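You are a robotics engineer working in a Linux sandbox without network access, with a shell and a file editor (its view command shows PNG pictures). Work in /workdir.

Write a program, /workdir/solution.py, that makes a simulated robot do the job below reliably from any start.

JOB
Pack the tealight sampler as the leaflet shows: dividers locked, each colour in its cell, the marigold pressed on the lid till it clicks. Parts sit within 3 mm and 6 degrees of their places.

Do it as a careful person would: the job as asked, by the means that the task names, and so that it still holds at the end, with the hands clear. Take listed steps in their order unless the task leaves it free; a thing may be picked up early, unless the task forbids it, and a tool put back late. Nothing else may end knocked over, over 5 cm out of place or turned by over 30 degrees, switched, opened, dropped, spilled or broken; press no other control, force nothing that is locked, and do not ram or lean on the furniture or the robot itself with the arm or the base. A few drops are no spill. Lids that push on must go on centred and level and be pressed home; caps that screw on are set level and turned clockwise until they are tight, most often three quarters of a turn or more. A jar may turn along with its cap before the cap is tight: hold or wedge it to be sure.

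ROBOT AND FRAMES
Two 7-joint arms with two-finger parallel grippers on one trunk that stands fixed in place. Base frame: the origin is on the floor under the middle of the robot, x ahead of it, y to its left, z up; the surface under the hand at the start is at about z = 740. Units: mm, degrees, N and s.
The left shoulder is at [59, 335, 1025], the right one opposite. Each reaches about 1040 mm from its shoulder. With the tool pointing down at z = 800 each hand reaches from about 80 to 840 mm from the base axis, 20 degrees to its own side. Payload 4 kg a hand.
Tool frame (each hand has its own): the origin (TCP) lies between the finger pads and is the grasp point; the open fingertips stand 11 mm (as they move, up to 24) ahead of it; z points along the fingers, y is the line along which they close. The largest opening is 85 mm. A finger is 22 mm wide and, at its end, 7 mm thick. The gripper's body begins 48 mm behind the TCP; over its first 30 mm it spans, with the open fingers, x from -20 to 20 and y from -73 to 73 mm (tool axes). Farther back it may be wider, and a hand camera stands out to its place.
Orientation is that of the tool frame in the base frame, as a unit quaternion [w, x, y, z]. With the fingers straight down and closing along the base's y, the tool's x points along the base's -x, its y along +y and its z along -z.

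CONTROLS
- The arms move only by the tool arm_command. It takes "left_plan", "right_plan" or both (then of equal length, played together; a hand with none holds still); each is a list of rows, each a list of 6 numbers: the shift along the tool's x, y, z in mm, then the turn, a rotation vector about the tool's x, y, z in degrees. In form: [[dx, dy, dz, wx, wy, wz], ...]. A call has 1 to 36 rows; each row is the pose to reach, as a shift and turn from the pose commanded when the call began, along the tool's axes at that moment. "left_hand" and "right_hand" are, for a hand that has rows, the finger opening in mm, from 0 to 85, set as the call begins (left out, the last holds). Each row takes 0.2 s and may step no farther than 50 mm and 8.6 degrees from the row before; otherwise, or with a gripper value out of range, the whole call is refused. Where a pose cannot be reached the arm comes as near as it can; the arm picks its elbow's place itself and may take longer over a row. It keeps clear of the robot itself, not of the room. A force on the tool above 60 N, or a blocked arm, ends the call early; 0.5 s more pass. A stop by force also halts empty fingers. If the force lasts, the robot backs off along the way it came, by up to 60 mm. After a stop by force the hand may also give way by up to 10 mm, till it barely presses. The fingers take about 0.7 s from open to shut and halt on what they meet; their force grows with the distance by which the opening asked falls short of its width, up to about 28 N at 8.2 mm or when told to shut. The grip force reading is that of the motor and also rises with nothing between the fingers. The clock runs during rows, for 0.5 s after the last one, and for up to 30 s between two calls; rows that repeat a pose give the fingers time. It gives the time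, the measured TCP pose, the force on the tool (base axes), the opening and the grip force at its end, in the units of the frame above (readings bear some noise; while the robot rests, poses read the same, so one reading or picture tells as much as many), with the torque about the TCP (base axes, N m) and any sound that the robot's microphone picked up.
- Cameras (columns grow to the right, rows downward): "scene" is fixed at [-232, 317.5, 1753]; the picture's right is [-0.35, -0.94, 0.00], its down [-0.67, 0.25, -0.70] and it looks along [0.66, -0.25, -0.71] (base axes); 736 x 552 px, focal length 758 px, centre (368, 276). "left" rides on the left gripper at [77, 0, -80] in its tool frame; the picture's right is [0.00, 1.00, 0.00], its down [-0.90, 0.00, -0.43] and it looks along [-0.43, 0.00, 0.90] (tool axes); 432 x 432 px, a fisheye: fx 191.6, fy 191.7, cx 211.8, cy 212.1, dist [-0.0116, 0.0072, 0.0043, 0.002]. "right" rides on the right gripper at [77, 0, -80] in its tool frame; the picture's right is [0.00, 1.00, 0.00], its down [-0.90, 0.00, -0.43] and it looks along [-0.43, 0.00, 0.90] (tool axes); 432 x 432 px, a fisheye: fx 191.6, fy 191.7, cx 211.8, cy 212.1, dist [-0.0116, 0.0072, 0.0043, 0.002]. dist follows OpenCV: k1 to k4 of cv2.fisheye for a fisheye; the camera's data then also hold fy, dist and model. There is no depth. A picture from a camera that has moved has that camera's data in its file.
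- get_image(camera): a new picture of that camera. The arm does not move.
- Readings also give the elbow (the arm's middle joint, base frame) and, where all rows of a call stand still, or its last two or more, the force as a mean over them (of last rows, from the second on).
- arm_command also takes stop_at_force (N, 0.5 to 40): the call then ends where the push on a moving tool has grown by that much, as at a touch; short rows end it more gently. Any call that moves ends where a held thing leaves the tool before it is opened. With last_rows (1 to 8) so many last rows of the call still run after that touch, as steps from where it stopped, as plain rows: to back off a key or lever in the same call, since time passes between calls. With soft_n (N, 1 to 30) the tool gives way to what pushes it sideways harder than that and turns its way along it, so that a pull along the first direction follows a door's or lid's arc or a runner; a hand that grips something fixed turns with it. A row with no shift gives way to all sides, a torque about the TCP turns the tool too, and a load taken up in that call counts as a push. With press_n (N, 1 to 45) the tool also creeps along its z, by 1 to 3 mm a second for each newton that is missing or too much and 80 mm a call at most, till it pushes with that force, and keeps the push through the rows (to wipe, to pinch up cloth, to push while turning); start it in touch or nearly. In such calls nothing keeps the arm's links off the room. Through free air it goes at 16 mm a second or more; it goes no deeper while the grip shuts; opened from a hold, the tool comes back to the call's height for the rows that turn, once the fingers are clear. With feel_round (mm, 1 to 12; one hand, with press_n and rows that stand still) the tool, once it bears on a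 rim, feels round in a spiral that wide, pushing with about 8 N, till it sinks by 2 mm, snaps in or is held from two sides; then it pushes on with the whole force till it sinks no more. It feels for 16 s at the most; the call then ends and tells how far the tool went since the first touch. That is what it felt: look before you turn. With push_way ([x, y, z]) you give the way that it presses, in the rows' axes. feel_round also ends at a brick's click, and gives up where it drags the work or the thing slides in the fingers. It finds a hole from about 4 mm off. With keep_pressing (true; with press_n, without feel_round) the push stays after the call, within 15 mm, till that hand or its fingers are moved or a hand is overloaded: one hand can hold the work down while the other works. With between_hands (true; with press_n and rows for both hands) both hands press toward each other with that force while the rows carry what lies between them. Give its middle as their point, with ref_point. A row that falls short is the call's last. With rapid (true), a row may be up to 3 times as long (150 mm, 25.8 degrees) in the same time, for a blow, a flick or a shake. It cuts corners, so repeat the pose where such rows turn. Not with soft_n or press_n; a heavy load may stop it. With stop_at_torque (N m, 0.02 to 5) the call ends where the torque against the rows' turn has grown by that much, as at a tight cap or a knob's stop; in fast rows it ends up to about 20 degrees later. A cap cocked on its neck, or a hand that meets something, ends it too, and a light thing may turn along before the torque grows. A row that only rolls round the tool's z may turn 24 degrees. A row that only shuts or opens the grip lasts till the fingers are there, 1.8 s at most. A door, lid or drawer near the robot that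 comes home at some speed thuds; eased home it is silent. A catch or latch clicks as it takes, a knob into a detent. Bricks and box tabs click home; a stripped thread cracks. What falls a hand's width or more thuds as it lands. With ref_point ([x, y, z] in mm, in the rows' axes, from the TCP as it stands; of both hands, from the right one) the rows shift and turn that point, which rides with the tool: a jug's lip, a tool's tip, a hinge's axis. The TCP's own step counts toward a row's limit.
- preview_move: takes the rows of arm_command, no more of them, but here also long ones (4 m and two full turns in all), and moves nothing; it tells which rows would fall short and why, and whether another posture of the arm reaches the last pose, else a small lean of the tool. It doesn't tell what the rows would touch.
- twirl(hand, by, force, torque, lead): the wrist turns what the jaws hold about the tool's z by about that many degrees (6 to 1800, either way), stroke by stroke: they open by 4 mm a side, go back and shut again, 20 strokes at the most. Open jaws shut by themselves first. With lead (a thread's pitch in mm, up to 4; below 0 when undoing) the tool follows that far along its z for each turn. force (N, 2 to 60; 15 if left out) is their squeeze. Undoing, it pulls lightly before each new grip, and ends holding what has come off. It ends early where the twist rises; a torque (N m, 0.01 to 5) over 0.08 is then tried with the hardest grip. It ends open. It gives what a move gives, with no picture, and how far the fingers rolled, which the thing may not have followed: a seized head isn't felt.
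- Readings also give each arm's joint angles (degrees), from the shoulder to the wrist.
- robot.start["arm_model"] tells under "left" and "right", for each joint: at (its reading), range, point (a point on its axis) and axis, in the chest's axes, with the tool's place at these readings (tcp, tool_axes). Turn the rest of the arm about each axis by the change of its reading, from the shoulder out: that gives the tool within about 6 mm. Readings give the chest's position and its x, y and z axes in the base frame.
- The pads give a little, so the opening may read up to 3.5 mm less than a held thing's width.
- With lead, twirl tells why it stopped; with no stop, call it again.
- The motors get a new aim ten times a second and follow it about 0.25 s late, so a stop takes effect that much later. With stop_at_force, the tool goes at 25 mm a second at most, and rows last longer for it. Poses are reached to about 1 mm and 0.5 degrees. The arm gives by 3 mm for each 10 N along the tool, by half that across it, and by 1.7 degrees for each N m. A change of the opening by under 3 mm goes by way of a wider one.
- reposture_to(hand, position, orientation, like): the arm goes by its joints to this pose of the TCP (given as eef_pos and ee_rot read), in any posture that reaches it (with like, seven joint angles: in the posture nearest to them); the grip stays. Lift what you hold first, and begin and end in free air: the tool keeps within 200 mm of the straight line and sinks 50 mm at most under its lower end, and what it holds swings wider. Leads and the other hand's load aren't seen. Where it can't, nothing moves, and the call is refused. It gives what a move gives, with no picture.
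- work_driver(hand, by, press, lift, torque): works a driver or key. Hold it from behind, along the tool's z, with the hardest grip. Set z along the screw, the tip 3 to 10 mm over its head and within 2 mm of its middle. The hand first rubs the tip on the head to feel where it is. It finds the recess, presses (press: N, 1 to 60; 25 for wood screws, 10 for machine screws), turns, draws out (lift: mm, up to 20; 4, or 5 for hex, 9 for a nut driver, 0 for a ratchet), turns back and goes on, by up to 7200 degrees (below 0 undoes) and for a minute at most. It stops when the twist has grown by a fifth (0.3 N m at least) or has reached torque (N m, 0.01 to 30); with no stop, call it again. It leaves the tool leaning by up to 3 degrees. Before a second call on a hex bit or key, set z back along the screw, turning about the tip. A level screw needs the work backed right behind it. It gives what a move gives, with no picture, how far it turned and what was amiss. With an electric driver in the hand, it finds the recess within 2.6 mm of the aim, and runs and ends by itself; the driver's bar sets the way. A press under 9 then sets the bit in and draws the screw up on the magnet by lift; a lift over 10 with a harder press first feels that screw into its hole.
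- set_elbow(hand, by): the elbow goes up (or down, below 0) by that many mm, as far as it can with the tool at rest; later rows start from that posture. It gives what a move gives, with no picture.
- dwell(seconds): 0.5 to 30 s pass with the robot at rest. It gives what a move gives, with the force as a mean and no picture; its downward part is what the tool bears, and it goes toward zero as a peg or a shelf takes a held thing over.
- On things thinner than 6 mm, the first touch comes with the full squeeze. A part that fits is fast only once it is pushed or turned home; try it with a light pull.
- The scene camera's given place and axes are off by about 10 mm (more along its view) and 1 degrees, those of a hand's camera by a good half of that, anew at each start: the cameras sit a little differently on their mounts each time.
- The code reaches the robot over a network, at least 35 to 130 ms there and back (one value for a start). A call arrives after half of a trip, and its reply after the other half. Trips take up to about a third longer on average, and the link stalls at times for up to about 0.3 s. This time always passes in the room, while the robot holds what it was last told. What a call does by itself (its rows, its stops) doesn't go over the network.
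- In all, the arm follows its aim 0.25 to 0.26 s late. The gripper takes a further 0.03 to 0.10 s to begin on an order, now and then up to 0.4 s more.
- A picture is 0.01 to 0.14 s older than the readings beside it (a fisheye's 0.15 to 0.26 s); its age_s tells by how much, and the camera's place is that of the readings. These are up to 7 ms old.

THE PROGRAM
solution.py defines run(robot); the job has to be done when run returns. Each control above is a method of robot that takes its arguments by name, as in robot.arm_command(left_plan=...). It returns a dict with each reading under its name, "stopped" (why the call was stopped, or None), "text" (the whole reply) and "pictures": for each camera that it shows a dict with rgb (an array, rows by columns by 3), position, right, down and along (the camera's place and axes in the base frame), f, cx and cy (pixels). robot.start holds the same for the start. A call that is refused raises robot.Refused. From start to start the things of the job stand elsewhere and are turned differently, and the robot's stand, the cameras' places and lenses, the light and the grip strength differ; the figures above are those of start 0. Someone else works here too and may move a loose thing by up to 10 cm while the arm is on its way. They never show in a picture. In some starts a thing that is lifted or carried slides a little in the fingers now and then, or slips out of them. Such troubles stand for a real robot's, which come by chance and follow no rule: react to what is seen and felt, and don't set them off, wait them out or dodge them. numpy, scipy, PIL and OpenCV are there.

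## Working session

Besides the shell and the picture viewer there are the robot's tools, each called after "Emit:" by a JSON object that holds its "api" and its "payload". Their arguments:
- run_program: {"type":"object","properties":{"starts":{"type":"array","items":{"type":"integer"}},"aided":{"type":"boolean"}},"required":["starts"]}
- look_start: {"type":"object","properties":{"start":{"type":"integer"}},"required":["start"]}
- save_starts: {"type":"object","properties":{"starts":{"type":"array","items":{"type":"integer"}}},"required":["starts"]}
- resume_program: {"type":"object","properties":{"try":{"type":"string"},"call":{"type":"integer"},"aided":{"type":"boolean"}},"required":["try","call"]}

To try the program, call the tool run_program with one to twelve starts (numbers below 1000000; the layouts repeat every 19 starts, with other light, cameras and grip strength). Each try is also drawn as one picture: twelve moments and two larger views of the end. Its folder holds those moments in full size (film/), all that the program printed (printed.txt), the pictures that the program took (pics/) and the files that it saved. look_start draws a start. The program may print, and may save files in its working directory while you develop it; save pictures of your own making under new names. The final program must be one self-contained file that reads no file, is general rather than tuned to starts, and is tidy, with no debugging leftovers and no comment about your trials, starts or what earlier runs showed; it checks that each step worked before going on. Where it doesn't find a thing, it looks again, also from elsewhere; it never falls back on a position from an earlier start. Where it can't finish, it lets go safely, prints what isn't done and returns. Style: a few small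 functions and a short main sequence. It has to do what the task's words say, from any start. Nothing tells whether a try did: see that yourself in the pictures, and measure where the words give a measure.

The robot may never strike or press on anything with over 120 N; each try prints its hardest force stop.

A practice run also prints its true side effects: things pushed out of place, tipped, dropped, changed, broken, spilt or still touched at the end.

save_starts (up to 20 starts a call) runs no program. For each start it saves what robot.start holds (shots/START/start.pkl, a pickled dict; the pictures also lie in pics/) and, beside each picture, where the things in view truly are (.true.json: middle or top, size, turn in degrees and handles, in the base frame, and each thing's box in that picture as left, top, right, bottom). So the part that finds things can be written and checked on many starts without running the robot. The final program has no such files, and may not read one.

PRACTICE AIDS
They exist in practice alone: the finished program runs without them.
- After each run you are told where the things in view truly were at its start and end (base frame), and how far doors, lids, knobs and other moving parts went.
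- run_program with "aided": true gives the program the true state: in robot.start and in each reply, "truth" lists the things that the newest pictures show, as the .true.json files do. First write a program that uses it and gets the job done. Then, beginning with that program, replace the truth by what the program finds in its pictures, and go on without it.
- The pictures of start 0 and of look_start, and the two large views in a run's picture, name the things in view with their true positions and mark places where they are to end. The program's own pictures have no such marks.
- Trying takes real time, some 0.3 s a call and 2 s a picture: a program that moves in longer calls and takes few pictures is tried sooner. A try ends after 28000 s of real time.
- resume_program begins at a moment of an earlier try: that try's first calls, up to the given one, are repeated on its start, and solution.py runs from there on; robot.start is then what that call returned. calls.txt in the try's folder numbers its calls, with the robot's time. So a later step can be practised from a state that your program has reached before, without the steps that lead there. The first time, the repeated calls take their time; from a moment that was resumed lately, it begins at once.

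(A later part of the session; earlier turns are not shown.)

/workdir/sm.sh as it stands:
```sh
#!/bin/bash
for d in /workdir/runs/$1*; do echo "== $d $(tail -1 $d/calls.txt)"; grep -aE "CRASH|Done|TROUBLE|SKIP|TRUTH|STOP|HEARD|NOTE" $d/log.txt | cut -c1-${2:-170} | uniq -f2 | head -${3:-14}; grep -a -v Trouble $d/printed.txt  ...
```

Emit:
{"api": "run_program", "payload": {"starts": [19,20,23,26,29,32], "aided": true}}

```text
start 19: the program ran to its end; ended at 787 s after 313 calls; force stops 0; side effects: none; picture: runs/027_start19/film.png
truly, at the start (base frame, mm): sampler tray middle [710.0, -68.0, 758.0], turned -45.0 degrees; long divider middle [590.0, -188.0, 760.0], turned -45.0 degrees; long divider middle [618.0, -160.0, 760.0], turned -45.0 degrees; short divider middle [737.0, -286.0, 760.0], turned 45.0 degrees; short divider middle [767.0, -315.0, 760.0], turned 45.0 degrees; short divider middle [796.0, -345.0, 760.0], turned 45.0 degrees; rose tealight middle [410.0, -4.0, 756.0], turned -66.0 degrees; lavender tealight middle [535.0, -48.0, 756.0], turned -146.0 degrees; mint tealight middle [467.0, 140.0, 756.0], turned 38.0 degrees; rose tealight middle [563.0, 48.0, 756.0], turned 8.0 degrees; lavender tealight middle [315.0, -2.0, 754.0], turned -95.0 degrees; mint tealight middle [411.0, -102.0, 754.0], turned -122.0 degrees; mint tealight middle [551.0, 156.0, 756.0], turned -67.0 degrees; lavender tealight middle [608.0, 224.0, 754.0], turned 94.0 degrees; rose tealight middle [528.0, 278.0, 756.0], turned 44.0 degrees; mint tealight middle [659.0, 113.0, 756.0], turned 149.0 degrees
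truly, at the end (base frame, mm): sampler tray middle [722.0, -126.0, 758.0], turned -45.0 degrees; long divider middle [651.0, -173.0, 754.0], turned -45.0 degrees; long divider middle [706.0, -142.0, 759.0], turned -46.0 degrees; short divider middle [737.0, -286.0, 760.0], turned 45.0 degrees; short divider middle [767.0, -315.0, 760.0], turned 45.0 degrees; short divider middle [796.0, -345.0, 760.0], turned 45.0 degrees; rose tealight middle [410.0, -4.0, 756.0], turned -66.0 degrees; lavender tealight middle [535.0, -48.0, 756.0], turned -146.0 degrees; mint tealight middle [467.0, 140.0, 756.0], turned 38.0 degrees; rose tealight middle [563.0, 48.0, 756.0], turned 8.0 degrees; lavender tealight middle [315.0, -2.0, 754.0], turned -95.0 degrees; mint tealight middle [411.0, -102.0, 754.0], turned -122.0 degrees; mint tealight middle [551.0, 156.0, 756.0], turned -67.0 degrees; lavender tealight middle [608.0, 224.0, 754.0], turned 94.0 degrees; rose tealight middle [528.0, 278.0, 756.0], turned 44.0 degrees; mint tealight middle [659.0, 113.0, 756.0], turned 149.0 degrees

start 20: the program ran to its end; ended at 612 s after 256 calls; force stops 0; side effects: sampler short3 is still touched; picture: runs/027_start20/film.png
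truly, at the start (base frame, mm): sampler tray middle [484.0, -515.0, 758.0], turned 78.0 degrees; long divider middle [284.0, -450.0, 760.0], turned -90.0 degrees; long divider middle [324.0, -450.0, 760.0], turned -90.0 degrees; short divider middle [319.0, -623.0, 760.0], turned 0.0 degrees; short divider middle [319.0, -665.0, 760.0], turned 0.0 degrees; short divider middle [319.0, -707.0, 760.0], turned 0.0 degrees; rose tealight middle [221.0, -421.0, 754.0], turned -142.0 degrees; lavender tealight middle [518.0, -287.0, 756.0], turned -94.0 degrees; mint tealight middle [585.0, -183.0, 755.0], turned -119.0 degrees; rose tealight middle [223.0, -85.0, 755.0], turned 26.0 degrees; lavender tealight middle [346.0, -77.0, 756.0], turned 60.0 degrees; mint tealight middle [585.0, -107.0, 755.0], turned -120.0 degrees; mint tealight middle [299.0, -162.0, 756.0], turned 147.0 degrees; lavender tealight middle [465.0, -64.0, 756.0], turned -21.0 degrees; rose tealight middle [379.0, -306.0, 756.0], turned 1.0 degrees; mint tealight middle [244.0, -579.0, 756.0], turned 154.0 degrees
truly, at the end (base frame, mm): sampler tray middle [486.0, -517.0, 758.0], turned 78.0 degrees; long divider middle [508.0, -522.0, 759.0], turned -102.0 degrees; long divider middle [464.0, -513.0, 759.0], turned -102.0 degrees; short divider middle [486.0, -517.0, 759.0], turned -12.0 degrees; short divider middle [476.0, -561.0, 759.0], turned -12.0 degrees; short divider middle [495.0, -473.0, 759.0], turned -12.0 degrees; rose tealight middle [220.0, -421.0, 754.0], turned -142.0 degrees; lavender tealight middle [518.0, -287.0, 756.0], turned -94.0 degrees; mint tealight middle [585.0, -183.0, 755.0], turned -119.0 degrees; rose tealight middle [223.0, -85.0, 755.0], turned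 26.0 degrees; lavender tealight middle [346.0, -77.0, 756.0], turned 60.0 degrees; mint tealight middle [585.0, -107.0, 755.0], turned -120.0 degrees; mint tealight middle [299.0, -162.0, 756.0], turned 147.0 degrees; lavender tealight middle [465.0, -64.0, 756.0], turned -21.0 degrees; rose tealight middle [379.0, -306.0, 756.0], turned 1.0 degrees; mint tealight middle [244.0, -579.0, 756.0], turned 154.0 degrees

start 23: the program ran to its end; ended at 607 s after 273 calls; force stops 0; side effects: sampler short3 is still touched; picture: runs/027_start23/film.png
truly, at the start (base frame, mm): sampler tray middle [550.0, -429.0, 758.0], turned -94.0 degrees; long divider middle [384.0, -400.0, 760.0], turned -90.0 degrees; long divider middle [424.0, -400.0, 760.0], turned -90.0 degrees; short divider middle [419.0, -573.0, 760.0], turned 0.0 degrees; short divider middle [419.0, -615.0, 760.0], turned 0.0 degrees; short divider middle [419.0, -657.0, 760.0], turned 0.0 degrees; rose tealight middle [603.0, -236.0, 756.0], turned -56.0 degrees; lavender tealight middle [686.0, -108.0, 754.0], turned 30.0 degrees; mint tealight middle [447.0, -13.0, 756.0], turned 115.0 degrees; rose tealight middle [325.0, -133.0, 755.0], turned -179.0 degrees; lavender tealight middle [506.0, -93.0, 756.0], turned 105.0 degrees; mint tealight middle [324.0, -202.0, 755.0], turned 46.0 degrees; mint tealight middle [621.0, -154.0, 756.0], turned -161.0 degrees; lavender tealight middle [515.0, 1.0, 754.0], turned -67.0 degrees; rose tealight middle [349.0, -16.0, 756.0], turned 114.0 degrees; mint tealight middle [323.0, -347.0, 755.0], turned 4.0 degrees
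truly, at the end (base frame, mm): sampler tray middle [551.0, -429.0, 758.0], turned -95.0 degrees; long divider middle [573.0, -432.0, 759.0], turned -95.0 degrees; long divider middle [528.0, -428.0, 759.0], turned -94.0 degrees; short divider middle [551.0, -430.0, 759.0], turned -5.0 degrees; short divider middle [547.0, -474.0, 759.0], turned -5.0 degrees; short divider middle [554.0, -385.0, 759.0], turned -4.0 degrees; rose tealight middle [603.0, -236.0, 756.0], turned -56.0 degrees; lavender tealight middle [687.0, -108.0, 754.0], turned 30.0 degrees; mint tealight middle [447.0, -13.0, 756.0], turned 115.0 degrees; rose tealight middle [324.0, -133.0, 755.0], turned -179.0 degrees; lavender tealight middle [506.0, -93.0, 756.0], turned 105.0 degrees; mint tealight middle [323.0, -202.0, 755.0], turned 46.0 degrees; mint tealight middle [621.0, -154.0, 756.0], turned -161.0 degrees; lavender tealight middle [515.0, 1.0, 754.0], turned -67.0 degrees; rose tealight middle [349.0, -16.0, 756.0], turned 114.0 degrees; mint tealight middle [323.0, -347.0, 755.0], turned 4.0 degrees

start 26: the program ran to its end; ended at 873 s after 371 calls; force stops 0; side effects: none; picture: runs/027_start26/film.png
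truly, at the start (base frame, mm): sampler tray middle [694.0, 35.0, 758.0], turned 50.0 degrees; long divider middle [590.0, -117.0, 760.0], turned -45.0 degrees; long divider middle [618.0, -89.0, 760.0], turned -45.0 degrees; short divider middle [737.0, -215.0, 760.0], turned 45.0 degrees; short divider middle [767.0, -245.0, 760.0], turned 45.0 degrees; short divider middle [796.0, -274.0, 760.0], turned 45.0 degrees; rose tealight middle [481.0, -98.0, 754.0], turned 41.0 degrees; lavender tealight middle [302.0, 134.0, 756.0], turned -168.0 degrees; mint tealight middle [582.0, 295.0, 756.0], turned 125.0 degrees; rose tealight middle [619.0, 233.0, 756.0], turned 37.0 degrees; lavender tealight middle [530.0, 50.0, 756.0], turned -131.0 degrees; mint tealight middle [483.0, 87.0, 756.0], turned 14.0 degrees; mint tealight middle [533.0, 334.0, 756.0], turned -139.0 degrees; lavender tealight middle [340.0, 57.0, 756.0], turned 136.0 degrees; rose tealight middle [423.0, 275.0, 755.0], turned -126.0 degrees; mint tealight middle [500.0, -32.0, 756.0], turned -131.0 degrees
truly, at the end (base frame, mm): sampler tray middle [683.0, 35.0, 758.0], turned 66.0 degrees; long divider middle [704.0, 26.0, 759.0], turned 66.0 degrees; long divider middle [663.0, 44.0, 759.0], turned 66.0 degrees; short divider middle [683.0, 35.0, 759.0], turned -24.0 degrees; short divider middle [665.0, -6.0, 759.0], turned -24.0 degrees; short divider middle [482.0, 186.0, 756.0], turned -40.0 degrees; rose tealight middle [481.0, -98.0, 754.0], turned 41.0 degrees; lavender tealight middle [302.0, 134.0, 756.0], turned -168.0 degrees; mint tealight middle [582.0, 295.0, 756.0], turned 125.0 degrees; rose tealight middle [619.0, 233.0, 756.0], turned 37.0 degrees; lavender tealight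 middle [530.0, 50.0, 756.0], turned -131.0 degrees; mint tealight middle [483.0, 87.0, 756.0], turned 14.0 degrees; mint tealight middle [533.0, 334.0, 756.0], turned -139.0 degrees; lavender tealight middle [340.0, 57.0, 756.0], turned 136.0 degrees; rose tealight middle [423.0, 276.0, 755.0], turned -126.0 degrees; mint tealight middle [500.0, -32.0, 756.0], turned -131.0 degrees

start 29: the program ran to its end; ended at 783 s after 348 calls; force stops 0; side effects: none; picture: runs/027_start29/film.png
truly, at the start (base frame, mm): sampler tray middle [504.0, 0.0, 758.0], turned -90.0 degrees; long divider middle [334.0, 0.0, 760.0], turned -90.0 degrees; long divider middle [374.0, 0.0, 760.0], turned -90.0 degrees; short divider middle [369.0, -173.0, 760.0], turned 0.0 degrees; short divider middle [369.0, -215.0, 760.0], turned 0.0 degrees; short divider middle [369.0, -257.0, 760.0], turned 0.0 degrees; rose tealight middle [644.0, 275.0, 753.0], turned 119.0 degrees; lavender tealight middle [466.0, 156.0, 756.0], turned 46.0 degrees; mint tealight middle [400.0, 208.0, 756.0], turned 91.0 degrees; rose tealight middle [363.0, 370.0, 756.0], turned 74.0 degrees; lavender tealight middle [479.0, 288.0, 756.0], turned -23.0 degrees; mint tealight middle [283.0, -9.0, 756.0], turned -100.0 degrees; mint tealight middle [547.0, 150.0, 756.0], turned -107.0 degrees; lavender tealight middle [427.0, 394.0, 756.0], turned 133.0 degrees; rose tealight middle [537.0, 375.0, 756.0], turned -16.0 degrees; mint tealight middle [274.0, -85.0, 755.0], turned -3.0 degrees
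truly, at the end (base frame, mm): sampler tray middle [505.0, -1.0, 758.0], turned -90.0 degrees; long divider middle [528.0, -1.0, 759.0], turned 90.0 degrees; long divider middle [483.0, -1.0, 759.0], turned -90.0 degrees; short divider middle [505.0, -1.0, 759.0], turned 0.0 degrees; short divider middle [506.0, -46.0, 759.0], turned 0.0 degrees; short divider middle [580.0, -179.0, 756.0], turned -20.0 degrees; rose tealight middle [644.0, 275.0, 753.0], turned 120.0 degrees; lavender tealight middle [466.0, 156.0, 756.0], turned 46.0 degrees; mint tealight middle [400.0, 208.0, 756.0], turned 91.0 degrees; rose tealight middle [363.0, 370.0, 756.0], turned 74.0 degrees; lavender tealight middle [479.0, 288.0, 756.0], turned -23.0 degrees; mint tealight middle [283.0, -9.0, 756.0], turned -100.0 degrees; mint tealight middle [547.0, 150.0, 756.0], turned -107.0 degrees; lavender tealight middle [427.0, 395.0, 755.0], turned 133.0 degrees; rose tealight middle [537.0, 375.0, 756.0], turned -16.0 degrees; mint tealight middle [273.0, -85.0, 755.0], turned -3.0 degrees

start 32: the program ran to its end; ended at 715 s after 297 calls; force stops 0; side effects: sampler short3 is still touched; picture: runs/027_start32/film.png
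truly, at the start (base frame, mm): sampler tray middle [479.0, -499.0, 758.0], turned 4.0 degrees; long divider middle [280.0, -450.0, 760.0], turned -90.0 degrees; long divider middle [320.0, -451.0, 760.0], turned -90.0 degrees; short divider middle [314.0, -624.0, 760.0], turned 0.0 degrees; short divider middle [313.0, -666.0, 760.0], turned 0.0 degrees; short divider middle [313.0, -708.0, 760.0], turned 0.0 degrees; rose tealight middle [379.0, -100.0, 756.0], turned -169.0 degrees; lavender tealight middle [513.0, -379.0, 756.0], turned 168.0 degrees; mint tealight middle [446.0, -63.0, 756.0], turned 90.0 degrees; rose tealight middle [428.0, -168.0, 756.0], turned 171.0 degrees; lavender tealight middle [506.0, -219.0, 756.0], turned -147.0 degrees; mint tealight middle [223.0, -148.0, 755.0], turned -148.0 degrees; mint tealight middle [529.0, -71.0, 756.0], turned -17.0 degrees; lavender tealight middle [380.0, -339.0, 756.0], turned 68.0 degrees; rose tealight middle [271.0, -84.0, 756.0], turned 27.0 degrees; mint tealight middle [304.0, -578.0, 756.0], turned 163.0 degrees
truly, at the end (base frame, mm): sampler tray middle [477.0, -497.0, 758.0], turned 4.0 degrees; long divider middle [478.0, -520.0, 759.0], turned 4.0 degrees; long divider middle [475.0, -475.0, 759.0], turned 4.0 degrees; short divider middle [477.0, -497.0, 759.0], turned -86.0 degrees; short divider middle [432.0, -500.0, 759.0], turned -86.0 degrees; short divider middle [522.0, -494.0, 759.0], turned 94.0 degrees; rose tealight middle [379.0, -100.0, 756.0], turned -169.0 degrees; lavender tealight middle [513.0, -379.0, 756.0], turned 168.0 degrees; mint tealight middle [446.0, -63.0, 756.0], turned 90.0 degrees; rose tealight middle [428.0, -168.0, 756.0], turned 171.0 degrees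; lavender tealight middle [506.0, -219.0, 756.0], turned -147.0 degrees; mint tealight middle [222.0, -148.0, 755.0], turned -148.0 degrees; mint tealight middle [529.0, -71.0, 756.0], turned -17.0 degrees; lavender tealight middle [380.0, -339.0, 756.0], turned 68.0 degrees; rose tealight middle [271.0, -84.0, 756.0], turned 27.0 degrees; mint tealight middle [304.0, -578.0, 756.0], turned 163.0 degrees
```

```bash
cd /workdir; ./sm.sh 027 | head -150; wc -l src/*.py
```

```text
== /workdir/runs/027_start19 313 787.2 s arm_command
  25   62 TROUBLE the views of the tray do not agree [ 30  70  15  16  11 100  80]
  58  136 TROUBLE injected drop f 0.67 r 25 [ 26  78   5  15  17 106 110]
  83  191 NOTE found long divider [ 618. -160.  769.  135.    1.] vs true [-0.3 -0.2  0.1] yaw 0.1 tilt 1
  86  206 TROUBLE the fingers met something on their way to the long divider [ 17  52   2  74  -3  55 -59]
 112  265 NOTE found long divider [ 618. -159.  768.  135.    0.] vs true [ 0.1  0.5 -0.2] yaw 0.0 tilt 0
 116  287 TROUBLE the fingers met something on their way to the long divider [  4  55 -30  77  35  55  92]
 143  348 NOTE found long divider [ 619. -159.  768.  135.    0.] vs true [ 0.5  0.7 -0.3] yaw -0.0 tilt 0
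 163  402 TROUBLE the long divider is not where it was [ 29  36   9 100  -1  42 -66]
 189  457 NOTE found long divider [ 648. -176.  759.  135.    0.] vs true [-3.3 -2.9 -2.7] yaw 0.2 tilt 131
 192  470 TROUBLE the fingers met something on their way to the long divider [ 27  54  20  73 -14  54 -52]
 220  526 NOTE found fallen long divider [ 651. -173.  755.  -45.   36.] vs true [-0.3 -0.6 -0.2] yaw -0.1 tilt 131
 223  541 TROUBLE the fingers met something on their way to the fallen long divider [ 41  81  28  30  14  94 -65]
 250  602 NOTE found fallen long divider [ 651. -173.  754.  -45.   36.] vs true [-0.3 -0.4 -0.6] yaw -0.0 tilt 131
 254  626 TROUBLE the fingers met something on their way to the fallen long divider [ 34  80  -4  31  45  97 105]
== /workdir/runs/027_start20 256 611.5 s arm_command
  55  130 TROUBLE injected drop f 1.01 r 0 [-26  45  10  85 -26  58 -56]
  81  187 NOTE found long divider [ 510. -522.  783.   78.    0.] vs true [ 0.4 -0.2 -0.1] yaw -0.2 tilt 0
 105  246 TROUBLE injected drop f 0.55 r 25 [-54  46 -18  90  -6  62  34]
 135  304 NOTE found fallen short divider [ 413. -557.  770.  175.    2.] vs true [ 0.3  0.1 -0.5] yaw 0.0 tilt 90
 194  459 TROUBLE injected drop f 0.31 r -25 [  4  37  37 119   7  21  14]
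 222  513 NOTE found fallen short divider [ 374. -637.  758.   -4.    7.] vs true [0.3 0.  0.1] yaw 0.3 tilt 90
 256  612 PRINT Done.
 256  612 NOTE cpu 85 {'t_arm': 478, 't_rep': 69, 't_get': 82, 't_set': 37, 't_dwe': 2}
== /workdir/runs/027_start23 273 607.4 s arm_command
  32   79 TROUBLE injected drop f 0.78 r 0 [ -6  37  -1 100  16  43  80]
  57  132 NOTE found long divider [ 506. -424.  776.   86.    6.] vs true [ 0.1 -1.2  0.1] yaw 0.4 tilt 6
  82  190 TROUBLE injected drop f 0.17 r 0 [ -9  32  14 113 -25  42 -50]
 107  245 NOTE found long divider [ 417. -404.  773.   90.    0.] vs true [ 0.  -0.1 -0. ] yaw -0.4 tilt 0
 132  307 TROUBLE injected drop f 0.54 r -25 [  8  40  15 104  25  40 -19]
 157  360 NOTE found short divider [ 491. -507.  785.  178.    2.] vs true [-0.2  0.   0.8] yaw 0.1 tilt 3
 181  414 TROUBLE injected drop f 0.53 r -25 [ -5  39   4 104  35  41 -22]
 208  466 NOTE found short divider [ 488. -554.  764.  178.    0.] vs true [-0.3 -0.  -0.1] yaw -0.2 tilt 0
 232  518 TROUBLE injected drop f 0.70 r 0 [-16  39  -6  97   6  44   4]
 258  569 NOTE found short divider [ 515. -464.  784.  177.    1.] vs true [-0.  -0.5  0.1] yaw -0.3 tilt 1
 273  607 PRINT Done.
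 273  607 NOTE cpu 141 {'t_arm': 494, 't_rep': 10, 't_get': 114, 't_set': 32}
== /workdir/runs/027_start26 371 872.8 s arm_command
  48  110 TROUBLE injected drop f 0.85 r -25 [40 56 -1 64 29 48  7]
  72  159 NOTE found fallen long divider [662.  21. 762.  48.   6.] vs true [-0.4 -0.7 -0.6] yaw 0.3 tilt 92
 117  276 TROUBLE injected drop f 0.68 r 0 [ 23  60 -10  51   6  60  17]
 142  328 NOTE found fallen long divider [665.  -9. 765.  32.   8.] vs true [-0.5 -0.5 -0.4] yaw -0.2 tilt 88
 185  439 TROUBLE injected drop f 0.72 r 0 [ 36  63  16  45  -8  66 -42]
 212  493 NOTE found short divider [699. -39. 775. 158.   3.] vs true [ 0.2 -0.5 -0.6] yaw 0.3 tilt 3
 237  551 TROUBLE injected drop f 0.88 r 25 [ 23  50  -1  79 -22  31 -32]
 262  604 NOTE found fallen short divider [681.  -6. 770. -16.   2.] vs true [ 0.2 -0.2  0.2] yaw -0.2 tilt 90
 305  725 TROUBLE injected drop f 0.83 r 0 [ 46  70  29  34 -10  69 -57]
 331  775 NOTE found short divider [755.   9. 786. 168.   1.] vs true [35.7 -7.9  1.9] yaw -0.0 tilt 1
 340  801 TROUBLE the short divider does not go into its slot [ 44  71  20  32  -2  68 -62]
 347  817 TROUBLE the short divider does not go into its slot [ 44  72  20  30  -2  70 -63]
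 353  832 TROUBLE the short divider does not go into its slot [ 44  72  20  31  -1  69 -63]
 359  848 TROUBLE the short divider does not go into its slot [ 44  72  19  32  -1  69 -63]
== /workdir/runs/027_start29 348 782.8 s arm_command
  32   78 TROUBLE injected drop f 0.34 r 0 [42 40  0 94 -1 46 49]
  61  131 NOTE found long divider [412.   1. 764.  90.   0.] vs true [ 0.5 -0.4 -0.2] yaw 0.1 tilt 0
  86  187 TROUBLE injected drop f 0.15 r 25 [ 34  50  -2  78 -13  73  60]
 112  241 NOTE found fallen long divider [361.   2. 759. -90.   1.] vs true [-0.1 -0.2 -0.3] yaw -0.0 tilt 90
 156  362 TROUBLE injected drop f 0.12 r -25 [ 52  43  16  95   6  63 -41]
 180  412 NOTE found short divider [ 386. -166.  773.    2.    0.] vs true [-0.3 -0.5 -0.4] yaw -0.3 tilt 0
 185  429 TROUBLE the short divider left the fingers [ 21  32  -5 116   2  36 -25]
 211  480 NOTE found short divider [ 385. -167.  773.    3.    0.] vs true [ 0.  -0.4 -0.2] yaw 0.3 tilt 0
 236  536 TROUBLE injected drop f 0.51 r 0 [ 25  39  -4  97   0  49 -29]
 261  587 NOTE found short divider [ 445. -123.  764.   -0.    0.] vs true [-0.3 -0.3 -0.1] yaw -0.0 tilt 0
 285  643 TROUBLE injected drop f 0.69 r 0 [ 41  46   9  81 -11  58 -28]
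 309  694 NOTE found short divider [410. -50. 785.  -0.   1.] vs true [-54.1   0.    0.7] yaw -0.4 tilt 1
 318  720 TROUBLE the short divider does not go into its slot [ 38  51  -5  75   5  54 -43]
 324  733 TROUBLE the short divider does not go into its slot [ 38  51  -4  75   4  55 -43]
== /workdir/runs/027_start32 297 714.7 s arm_command
  57  132 TROUBLE injected drop f 0.05 r 0 [-26  28  14 122 -20  46 -16]
  84  186 NOTE found long divider [ 296. -454.  773.   96.    0.] vs true [ 0.6 -0.2 -0.2] yaw 0.1 tilt 0
 108  242 TROUBLE injected drop f 0.02 r -25 [-13  32  16 120  33  33 -15]
 135  297 NOTE found fallen short divider [ 334. -611.  757.  -10.    6.] vs true [-0.2 -0.5 -0.3] yaw 0.0 tilt 90
 176  416 TROUBLE injected drop f 0.02 r 0 [-48  31   0 111   0  38  34]
 205  474 NOTE found short divider [ 316. -658.  773.  176.    0.] vs true [-0.6 -0.4 -0.5] yaw 0.5 tilt 0
 231  540 TROUBLE injected drop f 0.96 r 25 [-23  33  -3 119 -55   6 -20]
 261  603 NOTE found fallen short divider [ 524. -500.  769.  -83.    1.] vs true [-0.2  0.1 -0.8] yaw 0.4 tilt 90
 297  715 PRINT Done.
 297  715 NOTE cpu 117 {'t_arm': 586, 't_rep': 85, 't_get': 103, 't_set': 36, 't_dwe': 12}
   76 src/a_base.py
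  130 src/b_shapes.py
  164 src/c_vision.py
  163 src/d_arm.py
  361 src/e_bench.py
  423 src/f_steps.py
   82 src/z_harness.py
 1399 total
```

```bash
cd /workdir; cat src/a_base.py src/b_shapes.py src/c_vision.py
```

```text
"""Packs the tealight sampler with the right arm, finding all things with its hand camera.

Poses are 4x4 matrices in the base frame (mm, degrees). A thing's pose is that of the middle of
its top face, with x along its length and z up.
"""
from dataclasses import dataclass, replace
from typing import Callable

import cv2
import numpy as np
from numpy.linalg import inv, norm
from scipy import ndimage
from scipy.spatial.transform import Rotation

TABLE_TOP, MAT_TOP = 740.0, 748.0


class Trouble(Exception):
    """A step did not work out."""


# ---------------------------------------------------------------- poses

def frame(position=(0, 0, 0), turn=(0, 0, 0)):
    """Pose(s) from a position and a rotation vector."""
    position, turn = np.broadcast_arrays(np.asarray(position, float), np.asarray(turn, float))
    pose = np.tile(np.eye(4), position.shape[:-1] + (1, 1))
    pose[..., :3, :3] = Rotation.from_rotvec(turn.copy(), degrees=True).as_matrix()
    pose[..., :3, 3] = position
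    return pose


def shift(x=0.0, y=0.0, z=0.0):
    return frame((x, y, z))


def spin(angle):
    return frame(turn=np.multiply.outer(angle, (0, 0, 1)))


def pitch(angle):
    return frame(turn=np.multiply.outer(angle, (0, 1, 0)))


def roll(angle):
    return frame(turn=np.multiply.outer(angle, (1, 0, 0)))


def apply(pose, points):
    return points @ np.swapaxes(pose[..., :3, :3], -1, -2) + pose[..., None, :3, 3]


def as_row(pose):
    return np.r_[pose[:3, 3], Rotation.from_matrix(pose[:3, :3]).as_rotvec(degrees=True)]


def bearing(vector):
    return np.degrees(np.arctan2(vector[..., 1], vector[..., 0]))


def tilt(pose):
    return np.degrees(np.arccos(min(pose[2, 2], 1.0)))


def apart(a, b):
    return norm(a[:2, 3] - b[:2, 3])


def close_by(a, b, distance, angle):
    row = as_row(inv(a) @ b)
    return norm(row[:3]) < distance and norm(row[3:]) < angle


def level(pose, height=None):
    return shift(*pose[:2, 3], pose[2, 3] if height is None else height) @ spin(bearing(pose[:, 0]))


# ---------------------------------------------------------------- the things of the job

def light(rgb):
    return rgb.mean(-1) / 255


def dark(rgb):
    return -light(rgb)


def blue(rgb):
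    return rgb[..., 2] / 255


def white(rgb):
    return (rgb[..., 2] - 0.7 * rgb[..., 0]) / 130


def kraft(rgb):
    return (rgb[..., 0] - rgb[..., 2]) / 160


def cream(rgb):
    return np.maximum(rgb[..., 1] - 0.95 * rgb[..., 2], 0) / 80


def hue(angle, floor=0.0):
    """A tone that grows with the strength of one hue, whatever the exposure."""
    axes = spin(angle)[:2, :2]

    def tone(rgb):
        colour = np.log((rgb[..., ::2] + 10) / (rgb[..., 1:2] + 10)) @ axes
        return np.clip(colour[..., 0] - 1.3 * np.abs(colour[..., 1]) - floor, 0, 0.7)
    return tone


@dataclass(frozen=True)
class Shape:
    """An upright box or disc whose tone is higher than that around it."""
    name: str
    length: float
    width: float
    height: float
    tone: Callable
    disc: bool = False
    edges: tuple = (0,)  # depths under the top face at which a side that faces the camera shows edges
    detail: "Shape" = None  # a further outline that lies in the same frame
    near_side: bool = False  # only the side that faces the camera shows an edge

    def outline(self):
        """Points round the top face and their outward normals."""
        if self.disc:
            normals = spin(np.arange(0, 360, 7.5))[:, :3, 0]
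            return normals * self.length / 2, normals
        half = np.array([self.length, self.width, 0]) / 2
        counts = (35, 5, 35, 5) if self.height and self.width < 20 else (20, 20, 20, 20)
        normals = np.repeat([[0, 1, 0], [1, 0, 0], [0, -1, 0], [-1, 0, 0]], counts, axis=0)
        along = np.concatenate([np.linspace(-1, 1, count) for count in counts])[:, None] * np.abs(normals[:, [1, 0, 2]])
        return normals * half + along * np.maximum(half - 4, 0), normals

    def outside(self, points):
        """How far points, given in the thing's own frame, lie beyond its outline."""
        if self.disc:
            return np.hypot(points[..., 0], points[..., 1]) - self.length / 2
        return np.maximum(np.abs(points[..., 0]) - self.length / 2,
                          np.abs(points[..., 1]) - self.width / 2)


MAT = Shape("mat", 780, 358, 8, dark)
LEAFLET = Shape("leaflet's foot", 420, 5, 0, dark)
TRAY = Shape("tray", 187.5, 136.6, 20.7, cream, edges=(0, 20.7))
RIBBON = Shape("ribbon", 193.6, 12, 0, hue(56))
LID = Shape("lid", 193.6, 142.6, 15, light, edges=(0, 15), detail=RIBBON)
LONG = Shape("long divider", 182.4, 2, 16, kraft, edges=(0, 16))
SHORT = Shape("short divider", 131.4, 2, 16, white, edges=(0, 16))
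WAX = Shape("wax", 37.5, 37.5, 15, light, disc=True, near_side=True)
ROSE, LAVENDER, MINT = TEALIGHTS = [
    Shape(f"{name} tealight", 38.4, 38.4, 15, hue(angle), disc=True, edges=(15,), detail=WAX)
    for name, angle in (("rose", 10), ("lavender", 56), ("mint", -138))]
MARIGOLD = Shape("marigold", 42, 42, 7, kraft, disc=True)
BLOOM = replace(MARIGOLD, tone=hue(-70, 0.3))
BOW = Shape("bow", 70, 22, 18, light)
WALL = Shape("tray's wall", 187.5, 2, 20.7, light)

# A divider on its side has its top edge towards +y; TOPPLED is its frame in that of the standing one.
LYING = {shape: replace(shape, name=f"fallen {shape.name}", width=16, height=2, edges=(0,))
         for shape in (LONG, SHORT)}
TOPPLED = shift(z=-8) @ roll(90) @ shift(z=1)
NOTCHES = {LONG: [(x, 5, 0) for x in (-45.3, 0, 45.3)], SHORT: [(x, -5, 0) for x in (-22.2, 22.2)]}
RACKS = {SHORT: (Shape("rack", 96, 110, 9, light), (-42, 0, 42)),
         LONG: (Shape("rack", 140, 64, 9, light), (-20, 20))}

# Places of the things' top faces in the tray's frame, as the leaflet shows them.
TRAY_TOP = MAT_TOP + TRAY.height
FLOOR = -18.0
SLOTS = {LONG: [shift(0, y, FLOOR + 16) for y in (22.2, -22.2)],
         SHORT: [shift(x, 0, FLOOR + 16) @ spin(90) for x in (0, -45.3, 45.3)]}
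PATTERN = ((ROSE, LAVENDER, MINT, ROSE),
           (LAVENDER, MINT, MINT, LAVENDER),
           (ROSE, MINT, LAVENDER, ROSE))
CELLS = [(colour, shift(x, y, FLOOR + 15)) for y, row in zip((44.8, 0, -44.8), PATTERN)
         for x, colour in zip((-69, -22.7, 22.7, 69), row)]
LID_PLACE = shift(z=1.5)
STUD = np.array([62.0, 38.5, 0.0])


@dataclass(eq=False)
class Thing:
    shape: Shape
    pose: np.ndarray

    def outside(self, points):
        return self.shape.outside(apply(inv(self.pose), points))

    def beside(self, pose):
        return self.outside(pose[None, :3, 3])[0]

    def distance(self, points):
        """How far points lie beside the thing or above it."""
        local = apply(inv(self.pose), points)
        return np.maximum(self.shape.outside(local), local[..., 2])

    def middle(self):
        return self.pose @ shift(z=-self.shape.height / 2)

    def corners(self):
        top = self.shape.outline()[0]
        return apply(self.pose, np.vstack([top, top - (0, 0, self.shape.height)]))


# ---------------------------------------------------------------- pictures

CAMERA = np.array([77.0, 0.0, -80.0])
LENS_SLACK = np.array([6, 6, 6, 1, 1, 1, 1.0])


def fingertip(opening):
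    """How far the fingertips stand ahead of the TCP."""
    return np.interp(opening, (0, 20, 38, 60, 85), (23.9, 24.3, 22.8, 18.9, 11.1))


class View:
    """A picture of the hand camera. lens corrects its place, its axes and its focal length."""

    def __init__(self, picture, tool, opening, lens, load=None):
        self.picture, self.tool, self.opening, self.lens, self.load = picture, tool, opening, lens, load
        self.eye = (tool @ shift(*CAMERA))[:3, 3]
        self.axes = np.array([picture["right"], picture["down"], picture["along"]], float)
        self.rgb = picture["rgb"].astype(np.float32)

    def project(self, points, lens=None):
        lens, pic = self.lens if lens is None else lens, self.picture
        ray = ((points - self.eye) @ self.axes.T - lens[:3]) @ frame(turn=lens[3:6])[:3, :3]
        aside = np.hypot(ray[..., 0], ray[..., 1]) + 1e-9
        angle = np.arctan2(aside, ray[..., 2])
        radius = angle * np.polyval(np.r_[pic["dist"][::-1], 1], angle ** 2) * (1 + lens[6] / 100)
        return ray[..., :2] * (radius / aside)[..., None] * (pic["f"], pic["fy"]) + (pic["cx"], pic["cy"])

    def sees(self, points):
        """Which points are in the picture and not behind the gripper or its load."""
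        eye = CAMERA + self.lens[:3] @ self.axes @ self.tool[:3, :3]
        ray = apply(inv(self.tool), points) - eye
        seen = norm(self.project(points) - (self.picture["cx"], self.picture["cy"]), axis=-1) < 205
        for face in (13, -13):
            share = (face - eye[0]) / np.minimum(ray[..., 0], -1e-6)
            y, z = eye[1] + share * ray[..., 1], eye[2] + share * ray[..., 2]
            beside = (np.abs(y) > self.opening / 2 - 2) & (z < fingertip(self.opening) + 3)
            seen &= (share > 1) | ~(beside | (z < -36))
        if self.load:
            eye, ray = apply(inv(self.load.pose), eye[None])[0], ray @ self.load.pose[:3, :3]
            for depth in (0, self.load.shape.height):
                share = -(eye[2] + depth) / np.minimum(ray[..., 2:], -1e-6)
                seen &= self.load.shape.outside(eye + share * ray) > 4
        return seen

    def sample(self, pixels):
        pixels = pixels.astype(np.float32)
        rgb = cv2.remap(self.rgb, pixels[..., 0], pixels[..., 1], cv2.INTER_CUBIC)
        return np.maximum(rgb, 0)

    def edges(self, shape, pose, lens, reach):
        """Outline points that should show, and the edge found across each, within reach px."""
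        points, normals = shape.outline()
        facing = ((apply(inv(pose), self.eye[None]) - points) * normals).sum(1) > 0
        layers = points - np.multiply.outer(shape.edges, facing[:, None] * (0, 0, 1))
        keep = self.sees(apply(pose, layers[0])) & (facing | (not shape.near_side))
        points, normals = layers[0, keep], normals[keep]
        if not keep.any():
            return points, np.zeros((0, 2)), np.zeros((0, 2)), np.zeros(0, bool)
        pixels = self.project(apply(pose, layers[:, keep]), lens)
        along = self.project(apply(pose, points + np.cross((0, 0, 1), normals)), lens) - pixels[0]
        across = along[:, ::-1] * (-1, 1) / norm(along, axis=1, keepdims=True)
        steps = np.arange(-reach - 1, reach + 1.01, 0.125)
        profile = np.mean([shape.tone(self.sample(layer[:, None] + across[:, None] * steps[:, None]))
                           for layer in pixels], axis=0)
        drop = -8 * ndimage.gaussian_filter1d(profile, 5, axis=1, order=1, mode="nearest")[:, 8:-8]
        best = (drop * (1 - 0.5 * (steps[8:-8] / reach) ** 2)).argmax(1)
        return points, pixels[0] + across * steps[8 + best, None], across, drop.max(1) > 0.02


def fit(shape, pose, views, slack, reaches=(10, 5, 3, 2, 2), calibrate=False):
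    """Lays a shape's outline on the edges in the views.

    slack tells how far the pose may be off, along and about its own axes.
    Gives the pose and the share of the outline that met an edge.
    """
    sigma, lens = np.r_[slack, LENS_SLACK * calibrate], views[0].lens
    parts = [shape, shape.detail] if shape.detail else [shape]

    def state(scaled):
        change = np.zeros(13)
        change[sigma > 0] = scaled * sigma[sigma > 0]
        return pose @ frame(change[:3], change[3:6]), lens + change[6:]

    def misses(scaled):
        moved, corrected = state(scaled)
        return np.concatenate([((view.project(apply(moved, points), corrected) - pixels) * across).sum(1)
                               for view, points, pixels, across, _ in matches])

    scaled = np.zeros(np.count_nonzero(sigma))
    unit = np.eye(len(scaled))
    for reach in reaches:
        matches = [(view, *view.edges(part, *state(scaled), reach)) for view in views for part in parts]
        found = np.concatenate([match[-1] for match in matches])
        if found.sum() < 10:
            return pose, 0.0
        for _ in range(3):
            miss = misses(scaled)
            slopes = np.array([misses(scaled + 0.01 * axis) - miss for axis in unit]) / 0.01
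            weighted = slopes * found / (1 + (miss / max(reach / 4, 1)) ** 2)
            scaled -= np.linalg.solve(weighted @ slopes.T + unit, weighted @ miss + scaled)
    miss = np.abs(misses(scaled))
    moved, lens[:] = state(scaled)
    tolerance = np.concatenate([np.full(len(points), max(1, 200 / norm(view.eye - moved[:3, 3])))
                                for view, points, *_ in matches])
    merit = found * np.clip(1.5 - miss / tolerance, 0, 1)
    shares = np.split(merit, np.cumsum([len(match[1]) for match in matches])[len(parts) - 1:-1:len(parts)])
    return moved, min(share.mean() for share in shares if len(share))


def best_fit(shape, poses, views, slack):
    return max((fit(shape, pose, views, slack) for pose in poses), key=lambda result: result[1])


def plan_view(views, grid, tone):
    """The tone at each point of a level grid, blended from the views that see it best."""
    total, weights = np.zeros(grid.shape[:2]), np.zeros(grid.shape[:2])
    for view in views:
        seen = ndimage.uniform_filter(view.sees(grid).astype(float), 9, mode="nearest")
        weight = np.maximum(2 * seen - 1, 0) ** 2 * (300 / norm(grid - view.eye, axis=-1)) ** 8
        total += weight * tone(view.sample(view.project(grid)))
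        weights += weight
    seen = weights > 1e-9
    values = total / np.maximum(weights, 1e-9)
    return np.where(seen, values, np.median(values[seen]) if seen.any() else 0).astype(np.float32)


def stencil(shape, yaw, step, rows):
    """Weights that compare a shape, or parallel rows of it, with a band round it."""
    count = int((np.hypot(shape.length, shape.width + np.ptp(rows)) / 2 + 20) / step)
    points = level_grid(np.eye(4), count * step, step) @ spin(yaw)[:3, :3]
    outside = np.min([shape.outside(points - (0, row, 0)) for row in rows], axis=0) / step
    inner = np.clip(0.5 - outside, 0, 1) * (outside > -12)
    band = np.clip(2.5 - np.abs(outside - 3), 0, 1)
    return (inner / inner.sum() - band / band.sum()).astype(np.float32)


def level_grid(middle, reach, step):
    steps = np.arange(-reach, reach + step / 2, step)
    return middle[:3, 3] + np.stack(np.broadcast_arrays(steps[:, None], steps[None], 0), -1)


def search(shape, views, middle, reach, allowed=None, count=1, rows=(0,)):
    """The best level matches of a shape round a place, as (contrast, pose), best first."""
    step = max(2, shape.width / 40, min(reach, shape.length) / 60, shape.disc * reach / 200)
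    grid = level_grid(middle, reach + shape.length / 2, step)
    tone = plan_view(views, grid, shape.tone)
    yaws = [0] if shape.disc else np.arange(0, 180, 3)
    best, best_yaw = np.full(tone.shape, -1.0), np.zeros(tone.shape)
    for yaw in yaws:
        score = cv2.filter2D(tone, -1, stencil(shape, yaw, step, rows), borderType=cv2.BORDER_REPLICATE)
        best_yaw[score > best] = yaw
        best = np.maximum(best, score)
    best[norm(grid - middle[:3, 3], axis=-1) > reach] = -1
    if allowed:
        best[~allowed(grid)] = -1
    matches = []
    for _ in range(count):
        peak = np.unravel_index(best.argmax(), best.shape)
        matches.append((best[peak], shift(*grid[peak]) @ spin(best_yaw[peak])))
        best[norm(grid - grid[peak], axis=-1) < 30] = -1
    return matches
```

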